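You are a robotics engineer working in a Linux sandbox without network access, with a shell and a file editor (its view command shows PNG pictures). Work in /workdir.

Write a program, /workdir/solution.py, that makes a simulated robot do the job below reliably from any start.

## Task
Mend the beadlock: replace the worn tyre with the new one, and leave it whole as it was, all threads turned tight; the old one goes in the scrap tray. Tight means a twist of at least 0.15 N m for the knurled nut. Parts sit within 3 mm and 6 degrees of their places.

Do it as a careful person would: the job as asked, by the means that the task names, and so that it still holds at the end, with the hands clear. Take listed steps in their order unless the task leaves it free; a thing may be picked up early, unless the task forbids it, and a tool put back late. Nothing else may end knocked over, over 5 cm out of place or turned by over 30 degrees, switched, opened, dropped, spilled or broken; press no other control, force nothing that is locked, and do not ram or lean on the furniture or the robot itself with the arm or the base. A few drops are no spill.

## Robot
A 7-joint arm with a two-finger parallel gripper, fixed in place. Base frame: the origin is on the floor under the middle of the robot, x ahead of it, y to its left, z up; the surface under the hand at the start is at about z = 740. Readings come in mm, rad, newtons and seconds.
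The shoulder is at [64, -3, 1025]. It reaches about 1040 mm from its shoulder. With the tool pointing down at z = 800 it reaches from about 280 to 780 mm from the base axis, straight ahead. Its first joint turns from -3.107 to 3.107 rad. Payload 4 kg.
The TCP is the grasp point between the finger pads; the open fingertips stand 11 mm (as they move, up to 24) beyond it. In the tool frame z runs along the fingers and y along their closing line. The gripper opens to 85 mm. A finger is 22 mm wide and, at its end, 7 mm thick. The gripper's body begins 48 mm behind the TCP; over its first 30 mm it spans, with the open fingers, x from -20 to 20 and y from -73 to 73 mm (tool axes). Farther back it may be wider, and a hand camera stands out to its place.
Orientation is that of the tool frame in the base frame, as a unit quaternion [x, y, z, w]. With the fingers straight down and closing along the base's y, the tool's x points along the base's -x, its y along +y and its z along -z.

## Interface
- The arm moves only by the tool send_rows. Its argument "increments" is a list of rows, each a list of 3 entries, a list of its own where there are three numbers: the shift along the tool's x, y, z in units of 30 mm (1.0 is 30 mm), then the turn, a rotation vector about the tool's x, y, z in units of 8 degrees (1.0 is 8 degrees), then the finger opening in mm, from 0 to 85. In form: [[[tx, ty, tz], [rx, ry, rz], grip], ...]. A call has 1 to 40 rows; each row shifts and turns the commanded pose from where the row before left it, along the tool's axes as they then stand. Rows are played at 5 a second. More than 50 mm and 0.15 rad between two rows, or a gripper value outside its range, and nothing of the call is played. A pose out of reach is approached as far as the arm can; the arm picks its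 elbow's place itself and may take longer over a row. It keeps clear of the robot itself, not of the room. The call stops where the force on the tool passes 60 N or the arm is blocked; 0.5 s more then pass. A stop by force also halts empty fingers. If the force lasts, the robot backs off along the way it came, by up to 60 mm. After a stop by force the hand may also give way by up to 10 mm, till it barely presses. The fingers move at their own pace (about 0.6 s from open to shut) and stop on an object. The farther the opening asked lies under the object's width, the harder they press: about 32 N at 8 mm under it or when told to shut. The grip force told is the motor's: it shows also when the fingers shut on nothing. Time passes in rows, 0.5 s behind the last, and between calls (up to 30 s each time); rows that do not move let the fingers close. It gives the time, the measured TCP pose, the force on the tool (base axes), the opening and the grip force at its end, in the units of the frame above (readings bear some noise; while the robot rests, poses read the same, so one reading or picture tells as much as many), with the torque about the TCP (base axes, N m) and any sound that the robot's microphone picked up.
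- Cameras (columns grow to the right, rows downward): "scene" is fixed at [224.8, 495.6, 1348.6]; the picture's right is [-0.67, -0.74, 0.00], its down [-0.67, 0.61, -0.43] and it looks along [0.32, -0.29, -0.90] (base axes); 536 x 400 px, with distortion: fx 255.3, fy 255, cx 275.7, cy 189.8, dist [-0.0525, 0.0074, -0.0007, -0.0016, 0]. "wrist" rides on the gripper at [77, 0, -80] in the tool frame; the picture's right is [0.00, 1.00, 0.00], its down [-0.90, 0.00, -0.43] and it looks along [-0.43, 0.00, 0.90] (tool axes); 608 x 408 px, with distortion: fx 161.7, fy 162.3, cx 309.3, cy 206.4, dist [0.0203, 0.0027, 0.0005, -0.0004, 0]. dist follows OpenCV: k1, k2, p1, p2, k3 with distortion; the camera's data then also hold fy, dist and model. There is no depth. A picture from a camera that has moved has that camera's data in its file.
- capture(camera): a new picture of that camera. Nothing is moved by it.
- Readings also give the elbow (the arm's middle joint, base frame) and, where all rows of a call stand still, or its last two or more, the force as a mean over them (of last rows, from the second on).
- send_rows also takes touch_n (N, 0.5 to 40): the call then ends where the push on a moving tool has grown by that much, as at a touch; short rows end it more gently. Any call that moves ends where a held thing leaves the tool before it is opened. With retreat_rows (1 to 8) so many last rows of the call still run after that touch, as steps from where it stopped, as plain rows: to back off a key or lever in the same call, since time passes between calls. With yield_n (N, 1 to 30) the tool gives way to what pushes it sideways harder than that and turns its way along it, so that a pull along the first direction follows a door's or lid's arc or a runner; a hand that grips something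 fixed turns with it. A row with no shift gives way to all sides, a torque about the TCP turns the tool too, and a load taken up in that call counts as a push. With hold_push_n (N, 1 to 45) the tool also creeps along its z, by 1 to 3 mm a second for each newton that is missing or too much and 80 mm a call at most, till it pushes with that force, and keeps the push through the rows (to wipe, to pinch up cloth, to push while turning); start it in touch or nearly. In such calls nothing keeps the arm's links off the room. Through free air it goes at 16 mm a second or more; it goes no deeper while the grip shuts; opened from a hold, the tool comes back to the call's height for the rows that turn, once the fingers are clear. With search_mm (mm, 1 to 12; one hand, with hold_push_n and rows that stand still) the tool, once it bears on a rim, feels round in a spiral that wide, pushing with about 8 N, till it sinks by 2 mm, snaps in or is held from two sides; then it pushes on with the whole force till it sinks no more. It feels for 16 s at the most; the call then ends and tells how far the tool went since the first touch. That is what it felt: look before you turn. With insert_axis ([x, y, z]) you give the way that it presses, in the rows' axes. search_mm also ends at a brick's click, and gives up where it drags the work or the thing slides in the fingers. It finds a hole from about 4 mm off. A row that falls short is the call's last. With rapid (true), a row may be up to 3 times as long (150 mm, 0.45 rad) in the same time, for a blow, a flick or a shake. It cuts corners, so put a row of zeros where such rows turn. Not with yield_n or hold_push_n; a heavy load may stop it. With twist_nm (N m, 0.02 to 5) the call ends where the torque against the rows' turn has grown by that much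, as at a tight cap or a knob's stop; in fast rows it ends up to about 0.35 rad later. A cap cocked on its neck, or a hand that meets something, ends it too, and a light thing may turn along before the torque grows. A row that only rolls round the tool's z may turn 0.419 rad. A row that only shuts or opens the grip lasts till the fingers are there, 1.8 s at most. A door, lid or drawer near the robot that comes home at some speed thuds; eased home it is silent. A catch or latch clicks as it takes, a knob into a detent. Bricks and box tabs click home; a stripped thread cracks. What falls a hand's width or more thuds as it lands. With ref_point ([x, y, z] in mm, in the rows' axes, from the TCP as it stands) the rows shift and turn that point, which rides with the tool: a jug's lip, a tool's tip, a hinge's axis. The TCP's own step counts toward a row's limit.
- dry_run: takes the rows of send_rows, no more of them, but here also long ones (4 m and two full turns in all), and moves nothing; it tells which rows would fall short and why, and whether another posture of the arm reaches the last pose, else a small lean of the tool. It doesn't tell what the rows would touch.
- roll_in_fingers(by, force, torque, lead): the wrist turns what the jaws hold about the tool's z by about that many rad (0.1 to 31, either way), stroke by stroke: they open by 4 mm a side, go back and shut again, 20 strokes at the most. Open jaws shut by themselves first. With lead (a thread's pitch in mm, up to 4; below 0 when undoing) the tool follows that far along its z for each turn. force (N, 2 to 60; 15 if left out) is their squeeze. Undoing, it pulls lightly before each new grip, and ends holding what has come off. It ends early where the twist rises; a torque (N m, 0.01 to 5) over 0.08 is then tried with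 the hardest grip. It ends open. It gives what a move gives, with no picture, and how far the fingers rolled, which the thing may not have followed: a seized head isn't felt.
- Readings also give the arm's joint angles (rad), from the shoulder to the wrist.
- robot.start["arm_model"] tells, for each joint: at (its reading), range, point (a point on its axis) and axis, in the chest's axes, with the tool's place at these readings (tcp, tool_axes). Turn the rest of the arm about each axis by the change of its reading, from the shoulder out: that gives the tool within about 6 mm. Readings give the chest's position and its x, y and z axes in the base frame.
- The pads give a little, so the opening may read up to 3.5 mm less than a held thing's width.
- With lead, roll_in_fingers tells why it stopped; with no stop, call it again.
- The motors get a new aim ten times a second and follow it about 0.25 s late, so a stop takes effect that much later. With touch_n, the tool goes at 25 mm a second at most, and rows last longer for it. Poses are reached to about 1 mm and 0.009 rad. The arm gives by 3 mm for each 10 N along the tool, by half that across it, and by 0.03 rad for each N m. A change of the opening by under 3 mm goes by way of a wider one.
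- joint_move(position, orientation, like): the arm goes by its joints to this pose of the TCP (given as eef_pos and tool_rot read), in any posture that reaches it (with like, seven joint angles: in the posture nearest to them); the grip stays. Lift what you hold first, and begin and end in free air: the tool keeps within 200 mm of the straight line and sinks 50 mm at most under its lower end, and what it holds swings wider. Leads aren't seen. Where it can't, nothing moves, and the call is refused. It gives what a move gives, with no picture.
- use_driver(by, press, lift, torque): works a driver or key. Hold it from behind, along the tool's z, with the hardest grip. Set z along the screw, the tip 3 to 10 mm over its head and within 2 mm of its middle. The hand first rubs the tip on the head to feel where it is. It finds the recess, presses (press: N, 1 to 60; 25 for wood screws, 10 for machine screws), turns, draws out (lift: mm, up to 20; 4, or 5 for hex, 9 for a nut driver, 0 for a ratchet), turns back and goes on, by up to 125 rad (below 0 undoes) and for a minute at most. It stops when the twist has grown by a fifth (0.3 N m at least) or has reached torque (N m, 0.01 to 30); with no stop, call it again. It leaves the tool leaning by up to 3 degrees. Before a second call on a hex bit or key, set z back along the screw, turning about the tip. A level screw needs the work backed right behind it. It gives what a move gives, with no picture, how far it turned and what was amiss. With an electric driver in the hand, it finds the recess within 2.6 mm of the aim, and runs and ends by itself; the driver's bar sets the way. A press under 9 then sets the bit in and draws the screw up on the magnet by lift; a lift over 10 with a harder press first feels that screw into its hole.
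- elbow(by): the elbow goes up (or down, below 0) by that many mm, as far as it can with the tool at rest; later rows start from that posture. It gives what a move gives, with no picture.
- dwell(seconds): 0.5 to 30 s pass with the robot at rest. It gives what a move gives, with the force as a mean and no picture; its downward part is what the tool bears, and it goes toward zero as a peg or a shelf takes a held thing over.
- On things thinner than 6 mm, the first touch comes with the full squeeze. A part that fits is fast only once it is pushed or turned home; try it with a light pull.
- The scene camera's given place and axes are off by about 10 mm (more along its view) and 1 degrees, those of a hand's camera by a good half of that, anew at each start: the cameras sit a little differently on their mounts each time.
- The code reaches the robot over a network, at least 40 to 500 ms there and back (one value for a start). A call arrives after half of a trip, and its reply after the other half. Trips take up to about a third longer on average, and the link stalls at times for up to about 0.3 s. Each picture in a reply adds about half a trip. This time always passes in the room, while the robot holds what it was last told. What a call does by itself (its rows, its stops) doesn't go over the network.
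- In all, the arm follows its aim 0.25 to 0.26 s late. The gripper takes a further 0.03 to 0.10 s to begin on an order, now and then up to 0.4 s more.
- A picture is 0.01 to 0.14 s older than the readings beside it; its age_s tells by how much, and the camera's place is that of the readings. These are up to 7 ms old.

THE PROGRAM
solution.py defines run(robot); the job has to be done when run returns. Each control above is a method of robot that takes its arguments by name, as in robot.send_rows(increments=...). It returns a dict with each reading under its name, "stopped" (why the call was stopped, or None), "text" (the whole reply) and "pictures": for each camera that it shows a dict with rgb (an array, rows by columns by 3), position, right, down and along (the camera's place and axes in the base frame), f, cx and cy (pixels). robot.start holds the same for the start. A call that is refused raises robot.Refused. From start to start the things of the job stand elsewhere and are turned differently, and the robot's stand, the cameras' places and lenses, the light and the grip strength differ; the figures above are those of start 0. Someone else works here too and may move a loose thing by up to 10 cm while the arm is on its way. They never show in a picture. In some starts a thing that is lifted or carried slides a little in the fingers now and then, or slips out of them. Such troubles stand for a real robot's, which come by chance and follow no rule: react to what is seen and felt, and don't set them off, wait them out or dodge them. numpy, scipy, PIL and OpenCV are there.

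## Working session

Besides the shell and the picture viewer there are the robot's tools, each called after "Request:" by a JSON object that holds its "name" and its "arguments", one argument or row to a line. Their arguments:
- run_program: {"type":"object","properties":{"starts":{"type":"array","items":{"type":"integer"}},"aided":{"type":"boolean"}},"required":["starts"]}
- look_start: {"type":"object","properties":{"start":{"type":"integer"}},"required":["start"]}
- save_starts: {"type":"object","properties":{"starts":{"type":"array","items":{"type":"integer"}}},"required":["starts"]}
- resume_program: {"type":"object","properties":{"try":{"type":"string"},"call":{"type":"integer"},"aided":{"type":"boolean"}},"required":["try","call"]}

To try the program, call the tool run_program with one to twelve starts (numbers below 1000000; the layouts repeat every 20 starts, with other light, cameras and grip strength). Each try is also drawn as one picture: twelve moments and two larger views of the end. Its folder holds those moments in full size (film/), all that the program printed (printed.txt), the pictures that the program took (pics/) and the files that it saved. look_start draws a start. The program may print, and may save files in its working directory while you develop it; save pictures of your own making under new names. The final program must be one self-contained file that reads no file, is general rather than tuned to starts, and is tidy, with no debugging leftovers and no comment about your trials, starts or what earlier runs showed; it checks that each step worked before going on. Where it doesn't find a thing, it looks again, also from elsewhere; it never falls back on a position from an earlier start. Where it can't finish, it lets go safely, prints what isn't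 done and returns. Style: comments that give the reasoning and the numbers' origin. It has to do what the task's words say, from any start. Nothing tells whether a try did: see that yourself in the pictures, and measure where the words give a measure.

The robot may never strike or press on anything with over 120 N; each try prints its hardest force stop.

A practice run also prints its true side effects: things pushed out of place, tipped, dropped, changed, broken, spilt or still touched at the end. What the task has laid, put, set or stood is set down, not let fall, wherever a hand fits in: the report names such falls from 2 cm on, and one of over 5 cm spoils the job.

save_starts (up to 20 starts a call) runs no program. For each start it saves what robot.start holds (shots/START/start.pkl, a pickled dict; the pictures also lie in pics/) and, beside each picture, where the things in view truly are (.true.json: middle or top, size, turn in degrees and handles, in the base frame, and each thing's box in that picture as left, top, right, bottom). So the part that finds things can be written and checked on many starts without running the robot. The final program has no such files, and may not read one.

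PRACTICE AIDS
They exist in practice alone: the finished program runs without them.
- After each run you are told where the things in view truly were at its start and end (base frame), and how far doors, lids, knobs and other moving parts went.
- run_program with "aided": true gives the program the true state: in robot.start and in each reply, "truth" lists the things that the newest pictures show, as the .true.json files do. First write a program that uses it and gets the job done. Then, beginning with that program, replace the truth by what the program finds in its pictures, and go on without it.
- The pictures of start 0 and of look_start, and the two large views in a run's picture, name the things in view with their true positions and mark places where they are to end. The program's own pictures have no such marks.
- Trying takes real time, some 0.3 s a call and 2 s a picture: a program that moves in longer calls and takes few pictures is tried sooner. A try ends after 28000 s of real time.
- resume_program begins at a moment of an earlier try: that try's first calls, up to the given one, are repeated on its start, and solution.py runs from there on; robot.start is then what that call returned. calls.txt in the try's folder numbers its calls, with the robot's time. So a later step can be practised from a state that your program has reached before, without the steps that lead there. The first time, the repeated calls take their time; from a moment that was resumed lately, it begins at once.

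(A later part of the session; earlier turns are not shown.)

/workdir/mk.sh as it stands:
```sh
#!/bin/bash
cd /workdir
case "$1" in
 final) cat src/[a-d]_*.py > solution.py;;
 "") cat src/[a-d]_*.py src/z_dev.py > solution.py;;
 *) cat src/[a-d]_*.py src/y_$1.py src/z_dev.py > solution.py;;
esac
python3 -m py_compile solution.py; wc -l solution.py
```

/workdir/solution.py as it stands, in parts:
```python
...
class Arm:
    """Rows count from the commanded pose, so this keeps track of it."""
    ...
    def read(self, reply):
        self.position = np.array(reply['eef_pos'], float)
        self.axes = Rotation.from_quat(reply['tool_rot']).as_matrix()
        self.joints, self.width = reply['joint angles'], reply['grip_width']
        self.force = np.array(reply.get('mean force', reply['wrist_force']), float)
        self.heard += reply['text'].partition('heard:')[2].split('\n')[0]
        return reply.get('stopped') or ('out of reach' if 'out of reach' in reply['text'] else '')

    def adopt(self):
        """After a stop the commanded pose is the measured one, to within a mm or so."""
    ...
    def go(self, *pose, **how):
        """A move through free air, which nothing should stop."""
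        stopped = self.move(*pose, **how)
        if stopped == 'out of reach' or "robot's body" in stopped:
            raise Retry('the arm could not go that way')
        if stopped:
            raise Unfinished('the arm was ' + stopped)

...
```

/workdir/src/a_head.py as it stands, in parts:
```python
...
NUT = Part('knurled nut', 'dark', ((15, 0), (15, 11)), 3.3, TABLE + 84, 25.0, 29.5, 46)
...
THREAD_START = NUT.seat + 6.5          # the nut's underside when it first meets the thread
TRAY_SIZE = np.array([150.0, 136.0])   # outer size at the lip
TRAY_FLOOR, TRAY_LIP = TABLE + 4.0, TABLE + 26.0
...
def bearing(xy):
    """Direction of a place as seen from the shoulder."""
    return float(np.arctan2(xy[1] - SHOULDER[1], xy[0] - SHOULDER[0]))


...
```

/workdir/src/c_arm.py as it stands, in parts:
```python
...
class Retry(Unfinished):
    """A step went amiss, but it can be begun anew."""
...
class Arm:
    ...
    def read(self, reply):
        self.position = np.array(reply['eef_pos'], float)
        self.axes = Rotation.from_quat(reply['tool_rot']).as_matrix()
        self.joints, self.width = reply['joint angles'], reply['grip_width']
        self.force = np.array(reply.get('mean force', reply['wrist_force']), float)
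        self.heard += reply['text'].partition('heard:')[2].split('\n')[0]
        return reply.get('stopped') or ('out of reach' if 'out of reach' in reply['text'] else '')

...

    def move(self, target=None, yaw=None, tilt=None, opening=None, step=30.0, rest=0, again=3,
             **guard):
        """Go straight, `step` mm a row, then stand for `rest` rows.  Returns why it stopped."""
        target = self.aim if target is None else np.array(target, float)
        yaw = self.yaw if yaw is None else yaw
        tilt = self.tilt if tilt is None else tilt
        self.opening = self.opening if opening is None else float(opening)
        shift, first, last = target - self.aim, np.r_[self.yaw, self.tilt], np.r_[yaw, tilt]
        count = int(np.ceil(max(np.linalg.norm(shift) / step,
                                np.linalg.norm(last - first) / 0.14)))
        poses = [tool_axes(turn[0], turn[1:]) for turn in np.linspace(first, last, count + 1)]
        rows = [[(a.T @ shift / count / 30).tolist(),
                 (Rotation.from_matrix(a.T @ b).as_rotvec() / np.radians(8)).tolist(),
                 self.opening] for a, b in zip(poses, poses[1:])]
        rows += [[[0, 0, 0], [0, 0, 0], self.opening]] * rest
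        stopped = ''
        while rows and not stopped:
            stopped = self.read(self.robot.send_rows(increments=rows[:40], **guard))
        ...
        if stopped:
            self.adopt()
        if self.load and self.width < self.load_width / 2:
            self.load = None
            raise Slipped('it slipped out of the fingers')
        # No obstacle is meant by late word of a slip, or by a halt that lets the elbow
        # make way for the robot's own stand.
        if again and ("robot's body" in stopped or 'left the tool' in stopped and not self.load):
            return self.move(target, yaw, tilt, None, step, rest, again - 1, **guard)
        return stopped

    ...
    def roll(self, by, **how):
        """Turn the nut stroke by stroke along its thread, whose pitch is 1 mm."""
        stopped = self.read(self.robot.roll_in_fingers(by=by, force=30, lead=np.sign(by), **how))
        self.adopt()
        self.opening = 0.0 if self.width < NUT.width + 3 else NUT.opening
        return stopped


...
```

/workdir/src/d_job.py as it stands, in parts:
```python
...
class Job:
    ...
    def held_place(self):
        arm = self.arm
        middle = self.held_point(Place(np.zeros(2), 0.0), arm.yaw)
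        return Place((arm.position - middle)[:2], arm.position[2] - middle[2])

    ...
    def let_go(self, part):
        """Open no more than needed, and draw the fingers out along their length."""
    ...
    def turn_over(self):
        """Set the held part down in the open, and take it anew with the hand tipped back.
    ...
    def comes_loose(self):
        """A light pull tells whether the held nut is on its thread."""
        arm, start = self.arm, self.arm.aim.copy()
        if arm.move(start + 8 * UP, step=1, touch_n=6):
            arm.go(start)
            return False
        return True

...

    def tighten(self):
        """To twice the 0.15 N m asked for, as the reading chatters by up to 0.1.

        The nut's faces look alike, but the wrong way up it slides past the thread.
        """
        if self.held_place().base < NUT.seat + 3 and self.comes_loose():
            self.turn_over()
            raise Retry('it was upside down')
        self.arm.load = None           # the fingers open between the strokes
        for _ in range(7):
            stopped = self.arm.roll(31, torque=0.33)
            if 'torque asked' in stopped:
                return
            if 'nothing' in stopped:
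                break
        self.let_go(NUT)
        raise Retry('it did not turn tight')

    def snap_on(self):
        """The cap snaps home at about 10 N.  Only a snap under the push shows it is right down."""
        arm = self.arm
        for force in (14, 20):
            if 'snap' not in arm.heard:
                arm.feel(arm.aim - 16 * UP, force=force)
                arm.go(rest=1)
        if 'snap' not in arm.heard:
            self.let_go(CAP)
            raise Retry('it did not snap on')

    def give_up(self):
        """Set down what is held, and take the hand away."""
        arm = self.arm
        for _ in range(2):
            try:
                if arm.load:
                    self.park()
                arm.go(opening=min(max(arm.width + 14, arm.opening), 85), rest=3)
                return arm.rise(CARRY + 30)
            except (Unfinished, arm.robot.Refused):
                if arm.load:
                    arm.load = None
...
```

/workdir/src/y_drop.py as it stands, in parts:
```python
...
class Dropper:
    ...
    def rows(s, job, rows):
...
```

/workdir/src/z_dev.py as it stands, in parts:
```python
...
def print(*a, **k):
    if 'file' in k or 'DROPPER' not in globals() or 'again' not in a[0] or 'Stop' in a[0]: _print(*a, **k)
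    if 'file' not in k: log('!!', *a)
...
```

Request:
{"name": "run_program", "arguments": {
  "starts": [100,101,102,103,104,105,106,107,108,109,110,111],
  "aided": true
}}

```text
start 100: the program ran to its end; ended at 3 s after 1 calls; force stops 0; side effects: none; picture: runs/063_start100/film.png
truly, at the start (base frame, mm): inner rim middle [330.0, 517.0, 772.0], turned 0.0 degrees; new tyre middle [197.0, 461.0, 762.0], turned 83.0 degrees; outer rim middle [330.0, 517.0, 806.0], turned 0.0 degrees; knurled nut middle [330.0, 517.0, 830.0], turned 0.0 degrees; hub cap middle [330.0, 517.0, 842.0], turned 0.0 degrees; worn tyre middle [330.0, 517.0, 785.0], turned 0.0 degrees; scrap tray top [503.0, 573.0, 744.0], turned 35.0 degrees; red fuse middle [-179.0, 609.0, 756.0], turned 0.0 degrees; narrow terminal plug middle [-183.0, 665.0, 758.0], turned 0.0 degrees
truly, at the end (base frame, mm): inner rim middle [330.0, 517.0, 772.0], turned 0.0 degrees; new tyre middle [197.0, 461.0, 762.0], turned 83.0 degrees; outer rim middle [330.0, 517.0, 806.0], turned 0.0 degrees; knurled nut middle [330.0, 517.0, 830.0], turned 0.0 degrees; hub cap middle [330.0, 517.0, 842.0], turned 0.0 degrees; worn tyre middle [330.0, 517.0, 785.0], turned 0.0 degrees; scrap tray top [503.0, 573.0, 744.0], turned 35.0 degrees; red fuse middle [-179.0, 609.0, 756.0], turned 0.0 degrees; narrow terminal plug middle [-183.0, 665.0, 758.0], turned 0.0 degrees
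grip 24.5

start 101: the program ran to its end; ended at 3 s after 1 calls; force stops 0; side effects: none; picture: runs/063_start101/film.png
truly, at the start (base frame, mm): inner rim middle [417.0, -430.0, 772.0], turned -90.0 degrees; new tyre middle [455.0, -267.0, 762.0], turned 5.0 degrees; outer rim middle [417.0, -430.0, 806.0], turned -90.0 degrees; knurled nut middle [417.0, -430.0, 830.0], turned -90.0 degrees; hub cap middle [417.0, -430.0, 842.0], turned -90.0 degrees; worn tyre middle [417.0, -430.0, 785.0], turned -90.0 degrees; scrap tray top [474.0, -613.0, 744.0], turned -55.0 degrees
truly, at the end (base frame, mm): inner rim middle [417.0, -430.0, 772.0], turned -90.0 degrees; new tyre middle [455.0, -267.0, 762.0], turned 5.0 degrees; outer rim middle [417.0, -430.0, 806.0], turned -90.0 degrees; knurled nut middle [417.0, -430.0, 830.0], turned -90.0 degrees; hub cap middle [417.0, -430.0, 842.0], turned -90.0 degrees; worn tyre middle [417.0, -430.0, 785.0], turned -90.0 degrees; scrap tray top [474.0, -613.0, 744.0], turned -55.0 degrees
grip 22.1

start 102: the program ran to its end; ended at 2 s after 1 calls; force stops 0; side effects: none; picture: runs/063_start102/film.png
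truly, at the start (base frame, mm): new tyre middle [136.0, 694.0, 762.0], turned -175.0 degrees; outer rim middle [230.0, 567.0, 806.0], turned 0.0 degrees; knurled nut middle [230.0, 567.0, 830.0], turned 0.0 degrees; hub cap middle [230.0, 567.0, 842.0], turned 0.0 degrees; worn tyre middle [230.0, 567.0, 785.0], turned 0.0 degrees; scrap tray top [398.0, 659.0, 744.0], turned 34.0 degrees
truly, at the end (base frame, mm): new tyre middle [136.0, 694.0, 762.0], turned -175.0 degrees; outer rim middle [230.0, 567.0, 806.0], turned 0.0 degrees; knurled nut middle [230.0, 567.0, 830.0], turned 0.0 degrees; hub cap middle [230.0, 567.0, 842.0], turned 0.0 degrees; worn tyre middle [230.0, 567.0, 785.0], turned 0.0 degrees; scrap tray top [398.0, 659.0, 744.0], turned 34.0 degrees
grip 32.4

start 103: the program ran to its end; ended at 3 s after 1 calls; force stops 0; side effects: none; picture: runs/063_start103/film.png
truly, at the start (base frame, mm): inner rim middle [417.0, -330.0, 772.0], turned -90.0 degrees; new tyre middle [472.0, -186.0, 762.0], turned -95.0 degrees; outer rim middle [417.0, -330.0, 806.0], turned -90.0 degrees; knurled nut middle [417.0, -330.0, 830.0], turned -90.0 degrees; hub cap middle [417.0, -330.0, 842.0], turned -90.0 degrees; worn tyre middle [417.0, -330.0, 785.0], turned -90.0 degrees; scrap tray top [359.0, -487.0, 744.0], turned -96.0 degrees; scrap tray middle [359.0, -487.0, 753.0], turned -96.0 degrees
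truly, at the end (base frame, mm): inner rim middle [417.0, -330.0, 772.0], turned -90.0 degrees; new tyre middle [472.0, -186.0, 762.0], turned -95.0 degrees; outer rim middle [417.0, -330.0, 806.0], turned -90.0 degrees; knurled nut middle [417.0, -330.0, 830.0], turned -90.0 degrees; hub cap middle [417.0, -330.0, 842.0], turned -90.0 degrees; worn tyre middle [417.0, -330.0, 785.0], turned -90.0 degrees; scrap tray top [359.0, -487.0, 744.0], turned -96.0 degrees; scrap tray middle [359.0, -487.0, 753.0], turned -96.0 degrees
grip 18.6

start 104: the program ran to its end; ended at 3 s after 1 calls; force stops 0; side effects: none; picture: runs/063_start104/film.png
truly, at the start (base frame, mm): inner rim middle [330.0, 467.0, 772.0], turned 0.0 degrees; new tyre middle [180.0, 515.0, 762.0], turned 168.0 degrees; outer rim middle [330.0, 467.0, 806.0], turned 0.0 degrees; knurled nut middle [330.0, 467.0, 830.0], turned 0.0 degrees; hub cap middle [330.0, 467.0, 842.0], turned 0.0 degrees; worn tyre middle [330.0, 467.0, 785.0], turned 0.0 degrees; scrap tray top [486.0, 518.0, 744.0], turned 9.0 degrees; scrap tray middle [486.0, 518.0, 753.0], turned 9.0 degrees
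truly, at the end (base frame, mm): inner rim middle [330.0, 467.0, 772.0], turned 0.0 degrees; new tyre middle [180.0, 515.0, 762.0], turned 168.0 degrees; outer rim middle [330.0, 467.0, 806.0], turned 0.0 degrees; knurled nut middle [330.0, 467.0, 830.0], turned 0.0 degrees; hub cap middle [330.0, 467.0, 842.0], turned 0.0 degrees; worn tyre middle [330.0, 467.0, 785.0], turned 0.0 degrees; scrap tray top [486.0, 518.0, 744.0], turned 9.0 degrees; scrap tray middle [486.0, 518.0, 753.0], turned 9.0 degrees
grip 28.0

start 105: the program ran to its end; ended at 2 s after 1 calls; force stops 0; side effects: none; picture: runs/063_start105/film.png
truly, at the start (base frame, mm): inner rim middle [430.0, 517.0, 772.0], turned 0.0 degrees; new tyre middle [277.0, 477.0, 762.0], turned 26.0 degrees; outer rim middle [430.0, 517.0, 806.0], turned 0.0 degrees; knurled nut middle [430.0, 517.0, 830.0], turned 0.0 degrees; hub cap middle [430.0, 517.0, 842.0], turned 0.0 degrees; worn tyre middle [430.0, 517.0, 785.0], turned 0.0 degrees; scrap tray top [594.0, 423.0, 744.0], turned 5.0 degrees; red fuse middle [-79.0, 609.0, 756.0], turned 0.0 degrees; narrow terminal plug middle [-83.0, 665.0, 758.0], turned 0.0 degrees; blue fuse middle [-155.0, 609.0, 756.0], turned 0.0 degrees; wide terminal plug middle [-143.0, 665.0, 758.0], turned 0.0 degrees; fuse holder middle [-117.0, 667.0, 747.0], turned 0.0 degrees; relay middle [-87.0, 719.0, 761.0], turned 0.0 degrees; radio module middle [-145.0, 719.0, 754.0], turned 0.0 degrees
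truly, at the end (base frame, mm): inner rim middle [430.0, 517.0, 772.0], turned 0.0 degrees; new tyre middle [277.0, 477.0, 762.0], turned 26.0 degrees; outer rim middle [430.0, 517.0, 806.0], turned 0.0 degrees; knurled nut middle [430.0, 517.0, 830.0], turned 0.0 degrees; hub cap middle [430.0, 517.0, 842.0], turned 0.0 degrees; worn tyre middle [430.0, 517.0, 785.0], turned 0.0 degrees; scrap tray top [594.0, 423.0, 744.0], turned 5.0 degrees; red fuse middle [-79.0, 609.0, 756.0], turned 0.0 degrees; narrow terminal plug middle [-83.0, 665.0, 758.0], turned 0.0 degrees; blue fuse middle [-155.0, 609.0, 756.0], turned 0.0 degrees; wide terminal plug middle [-143.0, 665.0, 758.0], turned 0.0 degrees; fuse holder middle [-117.0, 667.0, 747.0], turned 0.0 degrees; relay middle [-87.0, 719.0, 761.0], turned 0.0 degrees; radio module middle [-145.0, 719.0, 754.0], turned 0.0 degrees
grip 22.9

start 106: the program ran to its end; ended at 3 s after 1 calls; force stops 0; side effects: none; picture: runs/063_start106/film.png
truly, at the start (base frame, mm): inner rim middle [330.0, 467.0, 772.0], turned 0.0 degrees; new tyre middle [201.0, 462.0, 762.0], turned 179.0 degrees; outer rim middle [330.0, 467.0, 806.0], turned 0.0 degrees; knurled nut middle [330.0, 467.0, 830.0], turned 0.0 degrees; hub cap middle [330.0, 467.0, 842.0], turned 0.0 degrees; worn tyre middle [330.0, 467.0, 785.0], turned 0.0 degrees; scrap tray top [526.0, 480.0, 744.0], turned 14.0 degrees; red fuse middle [-179.0, 559.0, 756.0], turned 0.0 degrees
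truly, at the end (base frame, mm): inner rim middle [330.0, 467.0, 772.0], turned 0.0 degrees; new tyre middle [201.0, 462.0, 762.0], turned 179.0 degrees; outer rim middle [330.0, 467.0, 806.0], turned 0.0 degrees; knurled nut middle [330.0, 467.0, 830.0], turned 0.0 degrees; hub cap middle [330.0, 467.0, 842.0], turned 0.0 degrees; worn tyre middle [330.0, 467.0, 785.0], turned 0.0 degrees; scrap tray top [526.0, 480.0, 744.0], turned 14.0 degrees; red fuse middle [-179.0, 559.0, 756.0], turned 0.0 degrees
grip 30.2

start 107: the program ran to its end; ended at 3 s after 1 calls; force stops 0; side effects: none; picture: runs/063_start107/film.png
truly, at the start (base frame, mm): new tyre middle [119.0, 613.0, 762.0], turned 69.0 degrees; outer rim middle [330.0, 567.0, 806.0], turned 0.0 degrees; brass hub weight middle [330.0, 567.0, 820.0], turned 0.0 degrees; knurled nut middle [330.0, 567.0, 830.0], turned 0.0 degrees; hub cap middle [330.0, 567.0, 842.0], turned 0.0 degrees; worn tyre middle [330.0, 567.0, 785.0], turned 0.0 degrees; scrap tray top [527.0, 577.0, 744.0], turned 13.0 degrees
truly, at the end (base frame, mm): new tyre middle [119.0, 613.0, 762.0], turned 69.0 degrees; outer rim middle [330.0, 567.0, 806.0], turned 0.0 degrees; brass hub weight middle [330.0, 567.0, 820.0], turned 0.0 degrees; knurled nut middle [330.0, 567.0, 830.0], turned 0.0 degrees; hub cap middle [330.0, 567.0, 842.0], turned 0.0 degrees; worn tyre middle [330.0, 567.0, 785.0], turned 0.0 degrees; scrap tray top [527.0, 577.0, 744.0], turned 13.0 degrees
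grip 35.5

start 108: the program ran to its end; ended at 2 s after 1 calls; force stops 0; side effects: none; picture: runs/063_start108/film.png
truly, at the start (base frame, mm): inner rim middle [417.0, -380.0, 772.0], turned -90.0 degrees; new tyre middle [516.0, -255.0, 762.0], turned 3.0 degrees; outer rim middle [417.0, -380.0, 806.0], turned -90.0 degrees; knurled nut middle [417.0, -380.0, 830.0], turned -90.0 degrees; hub cap middle [417.0, -380.0, 842.0], turned -90.0 degrees; worn tyre middle [417.0, -380.0, 785.0], turned -90.0 degrees; scrap tray top [366.0, -559.0, 744.0], turned -113.0 degrees; scrap tray middle [366.0, -559.0, 753.0], turned -113.0 degrees
truly, at the end (base frame, mm): inner rim middle [417.0, -380.0, 772.0], turned -90.0 degrees; new tyre middle [516.0, -255.0, 762.0], turned 3.0 degrees; outer rim middle [417.0, -380.0, 806.0], turned -90.0 degrees; knurled nut middle [417.0, -380.0, 830.0], turned -90.0 degrees; hub cap middle [417.0, -380.0, 842.0], turned -90.0 degrees; worn tyre middle [417.0, -380.0, 785.0], turned -90.0 degrees; scrap tray top [366.0, -559.0, 744.0], turned -113.0 degrees; scrap tray middle [366.0, -559.0, 753.0], turned -113.0 degrees
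grip 23.0

start 109: the program ran to its end; ended at 3 s after 1 calls; force stops 0; side effects: none; picture: runs/063_start109/film.png
truly, at the start (base frame, mm): inner rim middle [230.0, 517.0, 772.0], turned 0.0 degrees; new tyre middle [80.0, 573.0, 762.0], turned 134.0 degrees; outer rim middle [230.0, 517.0, 806.0], turned 0.0 degrees; knurled nut middle [230.0, 517.0, 830.0], turned 0.0 degrees; hub cap middle [230.0, 517.0, 842.0], turned 0.0 degrees; worn tyre middle [230.0, 517.0, 785.0], turned 0.0 degrees; scrap tray top [392.0, 576.0, 744.0], turned 15.0 degrees
truly, at the end (base frame, mm): inner rim middle [230.0, 517.0, 772.0], turned 0.0 degrees; new tyre middle [80.0, 573.0, 762.0], turned 134.0 degrees; outer rim middle [230.0, 517.0, 806.0], turned 0.0 degrees; knurled nut middle [230.0, 517.0, 830.0], turned 0.0 degrees; hub cap middle [230.0, 517.0, 842.0], turned 0.0 degrees; worn tyre middle [230.0, 517.0, 785.0], turned 0.0 degrees; scrap tray top [392.0, 576.0, 744.0], turned 15.0 degrees
grip 33.7

start 110: the program ran to its end; ended at 2 s after 1 calls; force stops 0; side effects: none; picture: runs/063_start110/film.png
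truly, at the start (base frame, mm): inner rim middle [330.0, 517.0, 772.0], turned 0.0 degrees; new tyre middle [179.0, 583.0, 762.0], turned 13.0 degrees; outer rim middle [330.0, 517.0, 806.0], turned 0.0 degrees; knurled nut middle [330.0, 517.0, 830.0], turned 0.0 degrees; hub cap middle [330.0, 517.0, 842.0], turned 0.0 degrees; worn tyre middle [330.0, 517.0, 785.0], turned 0.0 degrees; scrap tray top [480.0, 501.0, 744.0], turned -6.0 degrees; red fuse middle [-179.0, 609.0, 756.0], turned 0.0 degrees
truly, at the end (base frame, mm): inner rim middle [330.0, 517.0, 772.0], turned 0.0 degrees; new tyre middle [179.0, 583.0, 762.0], turned 13.0 degrees; outer rim middle [330.0, 517.0, 806.0], turned 0.0 degrees; knurled nut middle [330.0, 517.0, 830.0], turned 0.0 degrees; hub cap middle [330.0, 517.0, 842.0], turned 0.0 degrees; worn tyre middle [330.0, 517.0, 785.0], turned 0.0 degrees; scrap tray top [480.0, 501.0, 744.0], turned -6.0 degrees; red fuse middle [-179.0, 609.0, 756.0], turned 0.0 degrees
grip 31.9

start 111: the program ran to its end; ended at 2 s after 1 calls; force stops 0; side effects: none; picture: runs/063_start111/film.png
truly, at the start (base frame, mm): inner rim middle [330.0, 517.0, 772.0], turned 0.0 degrees; new tyre middle [178.0, 573.0, 762.0], turned -173.0 degrees; outer rim middle [330.0, 517.0, 806.0], turned 0.0 degrees; knurled nut middle [330.0, 517.0, 830.0], turned 0.0 degrees; hub cap middle [330.0, 517.0, 842.0], turned 0.0 degrees; worn tyre middle [330.0, 517.0, 785.0], turned 0.0 degrees; scrap tray top [517.0, 454.0, 744.0], turned 13.0 degrees
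truly, at the end (base frame, mm): inner rim middle [330.0, 517.0, 772.0], turned 0.0 degrees; new tyre middle [178.0, 573.0, 762.0], turned -173.0 degrees; outer rim middle [330.0, 517.0, 806.0], turned 0.0 degrees; knurled nut middle [330.0, 517.0, 830.0], turned 0.0 degrees; hub cap middle [330.0, 517.0, 842.0], turned 0.0 degrees; worn tyre middle [330.0, 517.0, 785.0], turned 0.0 degrees; scrap tray top [517.0, 454.0, 744.0], turned 13.0 degrees
grip 26.8
```

```bash
cd /workdir && ./mk.sh final; grep -H grip runs/063_*/printed.txt
```

```text
1491 solution.py
runs/063_start100/printed.txt:grip 24.5
runs/063_start101/printed.txt:grip 22.1
runs/063_start102/printed.txt:grip 32.4
runs/063_start103/printed.txt:grip 18.6
runs/063_start104/printed.txt:grip 28.0
runs/063_start105/printed.txt:grip 22.9
runs/063_start106/printed.txt:grip 30.2
runs/063_start107/printed.txt:grip 35.5
runs/063_start108/printed.txt:grip 23.0
runs/063_start109/printed.txt:grip 33.7
runs/063_start110/printed.txt:grip 31.9
runs/063_start111/printed.txt:grip 26.8
```

```bash
cd /workdir && cat > src/x_exp17.py <<'EOF'

def run(robot):
    arm = Arm(robot); p0 = arm.position.copy()
    def nut():
        t = [t for t in robot.capture(camera='wrist')['truth'] if t['name'] == 'knurled nut']
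        return t and t[0]['yaw']
    def twist(n=8):
        v = [robot.dwell(seconds=0.5)['torque'][2] for _ in range(n)]
        return '%.2f' % np.mean(v)
    def spin(per_row, n, **k):
        arm.go(opening=46, rest=3)
        arm.go(p0, arm.yaw - arm.joints[6] + 1.5, rest=1)
        arm.go(opening=0, rest=4)
        o = robot.send_rows(increments=[[[0, 0, 0], [0, 0, per_row / 8], 0]] * n, **k); arm.read(o); arm.adopt()
        print('spin', per_row, n, o['stopped'] or '', o['torque'][2], o['grasp_force'], nut(), arm.heard, end=' | ')
    arm.opening = 46.0
    print(nut(), p0)
    for _ in range(4): spin(8, 20)
    for _ in range(2): spin(16, 10)
    for _ in range(2): spin(23, 7)
    print()
    for _ in range(11):
        arm.go(yaw=arm.yaw - np.radians(3)); print(twist(), end=' ')
    print(nut())
    for _ in range(12):
        arm.go(yaw=arm.yaw + np.radians(4)); print(twist(), nut(), end=' | ')
    arm.go(opening=46, rest=3)
EOF
cat src/[a-d]_*.py src/x_exp17.py > solution.py; grep roll runs/045_start103/calls.txt | tail -1;  grep roll runs/045_start107/calls.txt | tail -1
```

```text
190 734.7 s roll_in_fingers
189 732.8 s roll_in_fingers
```

Request:
{"name": "resume_program", "arguments": {
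  "try": "045_start103",
  "call": 190,
  "aided": true
}}

```text
start 103: the program ran to its end; ended at 1117 s after 262 calls; force stops 0; side effects: none; picture: runs/064_start103/film.png
truly, at the start (base frame, mm): inner rim middle [417.0, -330.0, 772.0], turned -90.0 degrees; new tyre middle [472.0, -186.0, 762.0], turned -95.0 degrees; outer rim middle [417.0, -330.0, 806.0], turned -90.0 degrees; knurled nut middle [417.0, -330.0, 830.0], turned -90.0 degrees; hub cap middle [417.0, -330.0, 842.0], turned -90.0 degrees; worn tyre middle [417.0, -330.0, 785.0], turned -90.0 degrees; scrap tray top [359.0, -487.0, 744.0], turned -96.0 degrees; scrap tray middle [359.0, -487.0, 753.0], turned -96.0 degrees
truly, at the end (base frame, mm): inner rim middle [417.0, -330.0, 772.0], turned -89.0 degrees; new tyre middle [417.0, -329.0, 785.0], turned -113.0 degrees; outer rim middle [417.0, -330.0, 806.0], turned -91.0 degrees; brass hub weight middle [417.0, -330.0, 820.0], turned -91.0 degrees; knurled nut middle [417.0, -330.0, 829.0], turned -31.0 degrees; hub cap middle [491.0, -426.0, 746.0], turned -54.0 degrees; worn tyre middle [357.0, -488.0, 766.0], turned -102.0 degrees; scrap tray top [359.0, -487.0, 744.0], turned -96.0 degrees; scrap tray middle [359.0, -487.0, 753.0], turned -96.0 degrees; leaflet middle [745.0, -389.0, 873.0], turned -100.0 degrees; green jerry can middle [467.0, -694.0, 764.0], turned -97.0 degrees; thumb nut middle [397.0, -707.0, 748.0], turned -90.0 degrees; sand ladder middle [333.0, -720.0, 752.0], turned -90.0 degrees; ladder rest middle [302.0, -720.0, 745.0], turned -90.0 degrees; sand ladder middle [271.0, -720.0, 752.0], turned -90.0 degrees; thumb nut middle [397.0, -765.0, 748.0], turned -90.0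 degrees
-23.0 [ 417.3 -329.7  848.4]
spin 8 20  0.23 23.6 -28.0  | spin 8 20  0.25 23.8 -29.0  | spin 8 20  0.32 23.4 -30.0  | spin 8 20  0.31 23.7 -30.0  | spin 16 10  0.42 23.4 -32.0  | spin 16 10  0.19 23.6 -33.0  | spin 23 7  0.1 23.7 -34.0  | spin 23 7  0.22 24.3 -34.0  | 
0.14 0.15 0.11 0.06 0.01 -0.00 -0.02 -0.07 -0.08 0.08 0.11 -36.0
-0.07 -35.0 | -0.09 -34.0 | -0.11 -34.0 | -0.07 -33.0 | -0.04 -33.0 | 0.03 -33.0 | 0.05 -33.0 | 0.11 -33.0 | -0.01 -33.0 | -0.12 -32.0 | -0.09 -31.0 | -0.04 -31.0 |
```

Request:
{"name": "resume_program", "arguments": {
  "try": "045_start107",
  "call": 189,
  "aided": true
}}

```text
start 107: the program ran to its end; ended at 1089 s after 262 calls; force stops 0; side effects: none; picture: runs/065_start107/film.png
truly, at the start (base frame, mm): new tyre middle [119.0, 613.0, 762.0], turned 69.0 degrees; outer rim middle [330.0, 567.0, 806.0], turned 0.0 degrees; brass hub weight middle [330.0, 567.0, 820.0], turned 0.0 degrees; knurled nut middle [330.0, 567.0, 830.0], turned 0.0 degrees; hub cap middle [330.0, 567.0, 842.0], turned 0.0 degrees; worn tyre middle [330.0, 567.0, 785.0], turned 0.0 degrees; scrap tray top [527.0, 577.0, 744.0], turned 13.0 degrees
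truly, at the end (base frame, mm): inner rim middle [330.0, 567.0, 772.0], turned -1.0 degrees; new tyre middle [330.0, 566.0, 785.0], turned 50.0 degrees; outer rim middle [330.0, 566.0, 806.0], turned 0.0 degrees; brass hub weight middle [330.0, 566.0, 820.0], turned 1.0 degrees; knurled nut middle [330.0, 567.0, 829.0], turned 136.0 degrees; hub cap middle [330.0, 447.0, 746.0], turned -29.0 degrees; worn tyre middle [528.0, 576.0, 766.0], turned -14.0 degrees; scrap tray middle [527.0, 577.0, 753.0], turned 13.0 degrees; leaflet middle [336.0, 837.0, 873.0], turned -4.0 degrees; green jerry can middle [694.0, 617.0, 764.0], turned -7.0 degrees; thumb nut middle [707.0, 547.0, 748.0], turned 0.0 degrees; sand ladder middle [720.0, 483.0, 752.0], turned 0.0 degrees; ladder rest middle [720.0, 452.0, 745.0], turned 0.0 degrees; sand ladder middle [720.0, 421.0, 752.0], turned 0.0 degrees; red jerry can middle [760.0, 610.0, 764.0], turned 4.0 degrees; thumb nut middle [765.0, 547.0, 748.0], turned 0.0 degrees
159.0 [329.9 567.3 850.3]
spin 8 20  0.7 43.6 137.0  | spin 8 20  0.44 43.9 136.0  | spin 8 20  0.52 44.0 135.0  | spin 8 20  0.5 43.9 134.0  | spin 16 10  0.56 44.0 134.0  | spin 16 10  0.69 44.0 133.0  | spin 23 7  0.73 43.7 133.0  | spin 23 7  0.65 43.9 132.0  | 
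0.19 0.07 0.08 0.04 -0.02 -0.14 -0.14 0.04 0.22 0.31 0.14 130.0
0.15 130.0 | 0.01 130.0 | -0.21 131.0 | -0.28 132.0 | -0.11 133.0 | -0.04 133.0 | -0.06 134.0 | 0.07 134.0 | 0.22 133.0 | 0.07 134.0 | -0.15 134.0 | -0.28 136.0 |
```

```bash
cd /workdir && python3 - <<'EOF'
import re
p='src/c_arm.py'; s=open(p).read()
s=s.replace("""        self.force = np.array(reply.get('mean force', reply['wrist_force']), float)
""","""        self.force = np.array(reply.get('mean force', reply['wrist_force']), float)
        self.twist = reply['torque'][2]                # positive against a clockwise turn
""")
s=s.replace("""    def move(self, target=None, yaw=None, tilt=None, opening=None, step=30.0, rest=0, again=3,
             **guard):
        \"\"\"Go straight, `step` mm a row, then stand for `rest` rows.  Returns why it stopped.\"\"\"
""","""    def move(self, target=None, yaw=None, tilt=None, opening=None, step=30.0, rest=0, again=3,
             swing=0.14, **guard):
        \"\"\"Go straight, by `step` mm and `swing` rad a row, then stand for `rest` rows.

        Returns why it stopped.
        \"\"\"
""")
s=s.replace("np.linalg.norm(last - first) / 0.14)))","np.linalg.norm(last - first) / swing)))")
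s=s.replace("step, rest, again - 1, **guard)","step, rest, again - 1, swing, **guard)")
open(p,'w').write(s)

p='src/d_job.py'; s=open(p).read()
a=s.index("    def tighten(self):"); b=s.index("    def snap_on(self):")
s=s[:a]+'''    def tighten(self):
        """Run the nut down to its seat, and nip it up.

        The nut's faces look alike, but the wrong way up it slides past the thread.
        """
        if self.held_place().base < NUT.seat + 3 and self.comes_loose():
            self.turn_over()
            raise Retry('it was upside down')
        self.arm.load = None           # the fingers open between the strokes
        for _ in range(7):
            stopped = self.arm.roll(31, torque=2 * TIGHT)
            if 'torque asked' in stopped or 'nothing' in stopped:
                break
        twist = self.nip_up() if 'torque asked' in stopped else 0.0
        if twist < TIGHT + 0.03:       # about the error of the mean
            self.let_go(NUT)
            raise Retry('it did not turn tight')
        print('The nut bears a twist of %.2f N m.' % twist)

    def nip_up(self):
        """Turn on in short strokes till the fingers slide; returns the mean twist it bore.

        On the seat the reading chatters by 0.1 N m, so that a single peak ends the
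        rolling too soon.  Sliding pads pass on more twist the faster they go, and
        a weak grip needs the fastest rows.  The nut has 12 flats, and strokes of
        0.8 rad end by turns on a flat and on a corner, which evens out.
        """
        arm, most = self.arm, 0.0
        for swing in (0.14, 0.27) + (0.41,) * 6:
            arm.go(opening=NUT.opening, rest=3)
            arm.go(yaw=bearing(self.bench.axis) + 2.4)         # half of the six strokes
            arm.go(opening=0, rest=4)
            twists = []
            for _ in range(6):
                arm.move(yaw=arm.yaw - 0.8, swing=swing)
                twists.append(arm.twist)
            most = max(most, np.mean(twists))
            if most > 2.5 * TIGHT:
                break
        return most

'''+s[b:]
open(p,'w').write(s)

p='src/a_head.py'; s=open(p).read()
s=s.replace("""TRAY_SIZE =""","""TIGHT = 0.15                           # N m on the nut, given with the task
TRAY_SIZE =""",1)
open(p,'w').write(s)
EOF
cat > src/x_exp18.py <<'EOF'

def run(robot):
    job = Job(robot); arm = job.arm
    class B: axis = arm.position[:2].copy()
    job.bench = B
    def nut():
        t = [t for t in robot.capture(camera='wrist')['truth'] if t['name'] == 'knurled nut']
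        return t and t[0]['yaw']
    def twist(n=5):
        return '%.2f' % np.mean([robot.dwell(seconds=0.5)['torque'][2] for _ in range(n)])
    arm.opening = 46.0
    print(nut())
    arm.go(opening=0, rest=4)
    arm.move(yaw=arm.yaw + 0.5, swing=0.27); print('loosened', nut())
    for _ in range(7):
        arm.go(yaw=arm.yaw - np.radians(4)); print(twist(), nut(), end=' | ')
    print()
    go = arm.go; move = arm.move; tw = []
    def move2(*a, **k):
        r = move(*a, **k)
        if 'swing' in k:
            tw.append(arm.twist)
            if len(tw) % 6 == 0: print(r, tw[-6:], '%.2f' % np.mean(tw[-6:]), nut(), 'j7 %.1f' % arm.joints[6], arm.position, arm.heard)
        return r
    arm.move = move2
    print(job.nip_up())
    arm.go(opening=46, rest=3)
EOF
cat src/[a-d]_*.py src/x_exp18.py > solution.py; python3 -m py_compile solution.py; awk 'length>100' src/[a-d]_*.py
```

```text
(no output)
```

Request:
{"name": "resume_program", "arguments": {
  "try": "045_start103",
  "call": 190,
  "aided": true
}}

```text
start 103: the program ran to its end; ended at 973 s after 134 calls; force stops 0; side effects: none; picture: runs/066_start103/film.png
truly, at the start (base frame, mm): inner rim middle [417.0, -330.0, 772.0], turned -90.0 degrees; new tyre middle [472.0, -186.0, 762.0], turned -95.0 degrees; outer rim middle [417.0, -330.0, 806.0], turned -90.0 degrees; knurled nut middle [417.0, -330.0, 830.0], turned -90.0 degrees; hub cap middle [417.0, -330.0, 842.0], turned -90.0 degrees; worn tyre middle [417.0, -330.0, 785.0], turned -90.0 degrees; scrap tray top [359.0, -487.0, 744.0], turned -96.0 degrees; scrap tray middle [359.0, -487.0, 753.0], turned -96.0 degrees
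truly, at the end (base frame, mm): inner rim middle [417.0, -330.0, 772.0], turned -89.0 degrees; new tyre middle [417.0, -329.0, 785.0], turned -113.0 degrees; outer rim middle [417.0, -330.0, 806.0], turned -92.0 degrees; brass hub weight middle [417.0, -330.0, 820.0], turned -92.0 degrees; knurled nut middle [417.0, -330.0, 829.0], turned -39.0 degrees; hub cap middle [491.0, -426.0, 746.0], turned -54.0 degrees; worn tyre middle [357.0, -488.0, 766.0], turned -102.0 degrees; scrap tray top [359.0, -487.0, 744.0], turned -96.0 degrees; scrap tray middle [359.0, -487.0, 753.0], turned -96.0 degrees; leaflet middle [745.0, -389.0, 873.0], turned -100.0 degrees; green jerry can middle [467.0, -694.0, 764.0], turned -97.0 degrees; thumb nut middle [397.0, -707.0, 748.0], turned -90.0 degrees; sand ladder middle [333.0, -720.0, 752.0], turned -90.0 degrees; ladder rest middle [302.0, -720.0, 745.0], turned -90.0 degrees; sand ladder middle [271.0, -720.0, 752.0], turned -90.0 degrees; thumb nut middle [397.0, -765.0, 748.0], turned -90.0 degrees
-23.0
loosened 5.0
0.03 2.0 | 0.01 -2.0 | 0.07 -6.0 | 0.02 -10.0 | 0.04 -13.0 | 0.07 -17.0 | 0.08 -20.0 | 
 [0.16, 0.15, 0.29, 0.22, 0.19, 0.22] 0.20 -30.0 j7 -2.0 [ 416.1 -329.9  848.3] 
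 [-0.09, 0.1, 0.04, 0.23, -0.04, 0.22] 0.08 -32.0 j7 -1.5 [ 416.5 -329.5  849.7] 
 [0.13, 0.3, 0.1, 0.27, 0.09, 0.23] 0.19 -34.0 j7 -1.4 [ 416.8 -329.8  849. ] 
 [0.15, 0.27, 0.17, 0.27, 0.07, 0.28] 0.20 -35.0 j7 -1.4 [ 418.1 -329.6  848.4] 
 [0.22, 0.38, 0.15, 0.33, 0.12, 0.33] 0.26 -36.0 j7 -1.4 [ 417.9 -329.8  848.5] 
 [0.19, 0.28, 0.14, 0.3, 0.14, 0.33] 0.23 -37.0 j7 -1.4 [ 417.5 -329.9  848.9] 
 [0.21, 0.35, 0.17, 0.36, 0.15, 0.33] 0.26 -38.0 j7 -1.4 [ 417.6 -329.8  848.6] 
 [0.14, 0.29, 0.2, 0.26, 0.17, 0.38] 0.24 -39.0 j7 -1.4 [ 418.2 -329.7  848.9] 
0.26166666666666666
```

```bash
cd /workdir && ./mk.sh final && cp solution.py old/final_v2.py && awk 'length>100' solution.py; grep -n "def tighten" -A45 solution.py
```

```text
1519 solution.py
1437:    def tighten(self):
1438-        """Run the nut down to its seat, and nip it up.
1439-
1440-        The nut's faces look alike, but the wrong way up it slides past the thread.
1441-        """
1442-        if self.held_place().base < NUT.seat + 3 and self.comes_loose():
1443-            self.turn_over()
1444-            raise Retry('it was upside down')
1445-        self.arm.load = None           # the fingers open between the strokes
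1446-        for _ in range(7):
1447-            stopped = self.arm.roll(31, torque=2 * TIGHT)
1448-            if 'torque asked' in stopped or 'nothing' in stopped:
1449-                break
1450-        twist = self.nip_up() if 'torque asked' in stopped else 0.0
1451-        if twist < TIGHT + 0.03:       # about the error of the mean
1452-            self.let_go(NUT)
1453-            raise Retry('it did not turn tight')
1454-        print('The nut bears a twist of %.2f N m.' % twist)
1455-
1456-    def nip_up(self):
1457-        """Turn on in short strokes till the fingers slide; returns the mean twist it bore.
1458-
1459-        On the seat the reading chatters by 0.1 N m, so that a single peak ends the
1460-        rolling too soon.  Sliding pads pass on more twist the faster they go, and
1461-        a weak grip needs the fastest rows.  The nut has 12 flats, and strokes of
1462-        0.8 rad end by turns on a flat and on a corner, which evens out.
1463-        """
1464-        arm, most = self.arm, 0.0
1465-        for swing in (0.14, 0.27) + (0.41,) * 6:
1466-            arm.go(opening=NUT.opening, rest=3)
1467-            arm.go(yaw=bearing(self.bench.axis) + 2.4)         # half of the six strokes
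1468-            arm.go(opening=0, rest=4)
1469-            twists = []
1470-            for _ in range(6):
1471-                arm.move(yaw=arm.yaw - 0.8, swing=swing)
1472-                twists.append(arm.twist)
1473-            most = max(most, np.mean(twists))
1474-            if most > 2.5 * TIGHT:
1475-                break
1476-        return most
1477-
1478-    def snap_on(self):
1479-        """The cap snaps home at about 10 N.  Only a snap under the push shows it is right down."""
1480-        arm = self.arm
1481-        for force in (14, 20):
1482-            if 'snap' not in arm.heard:
```

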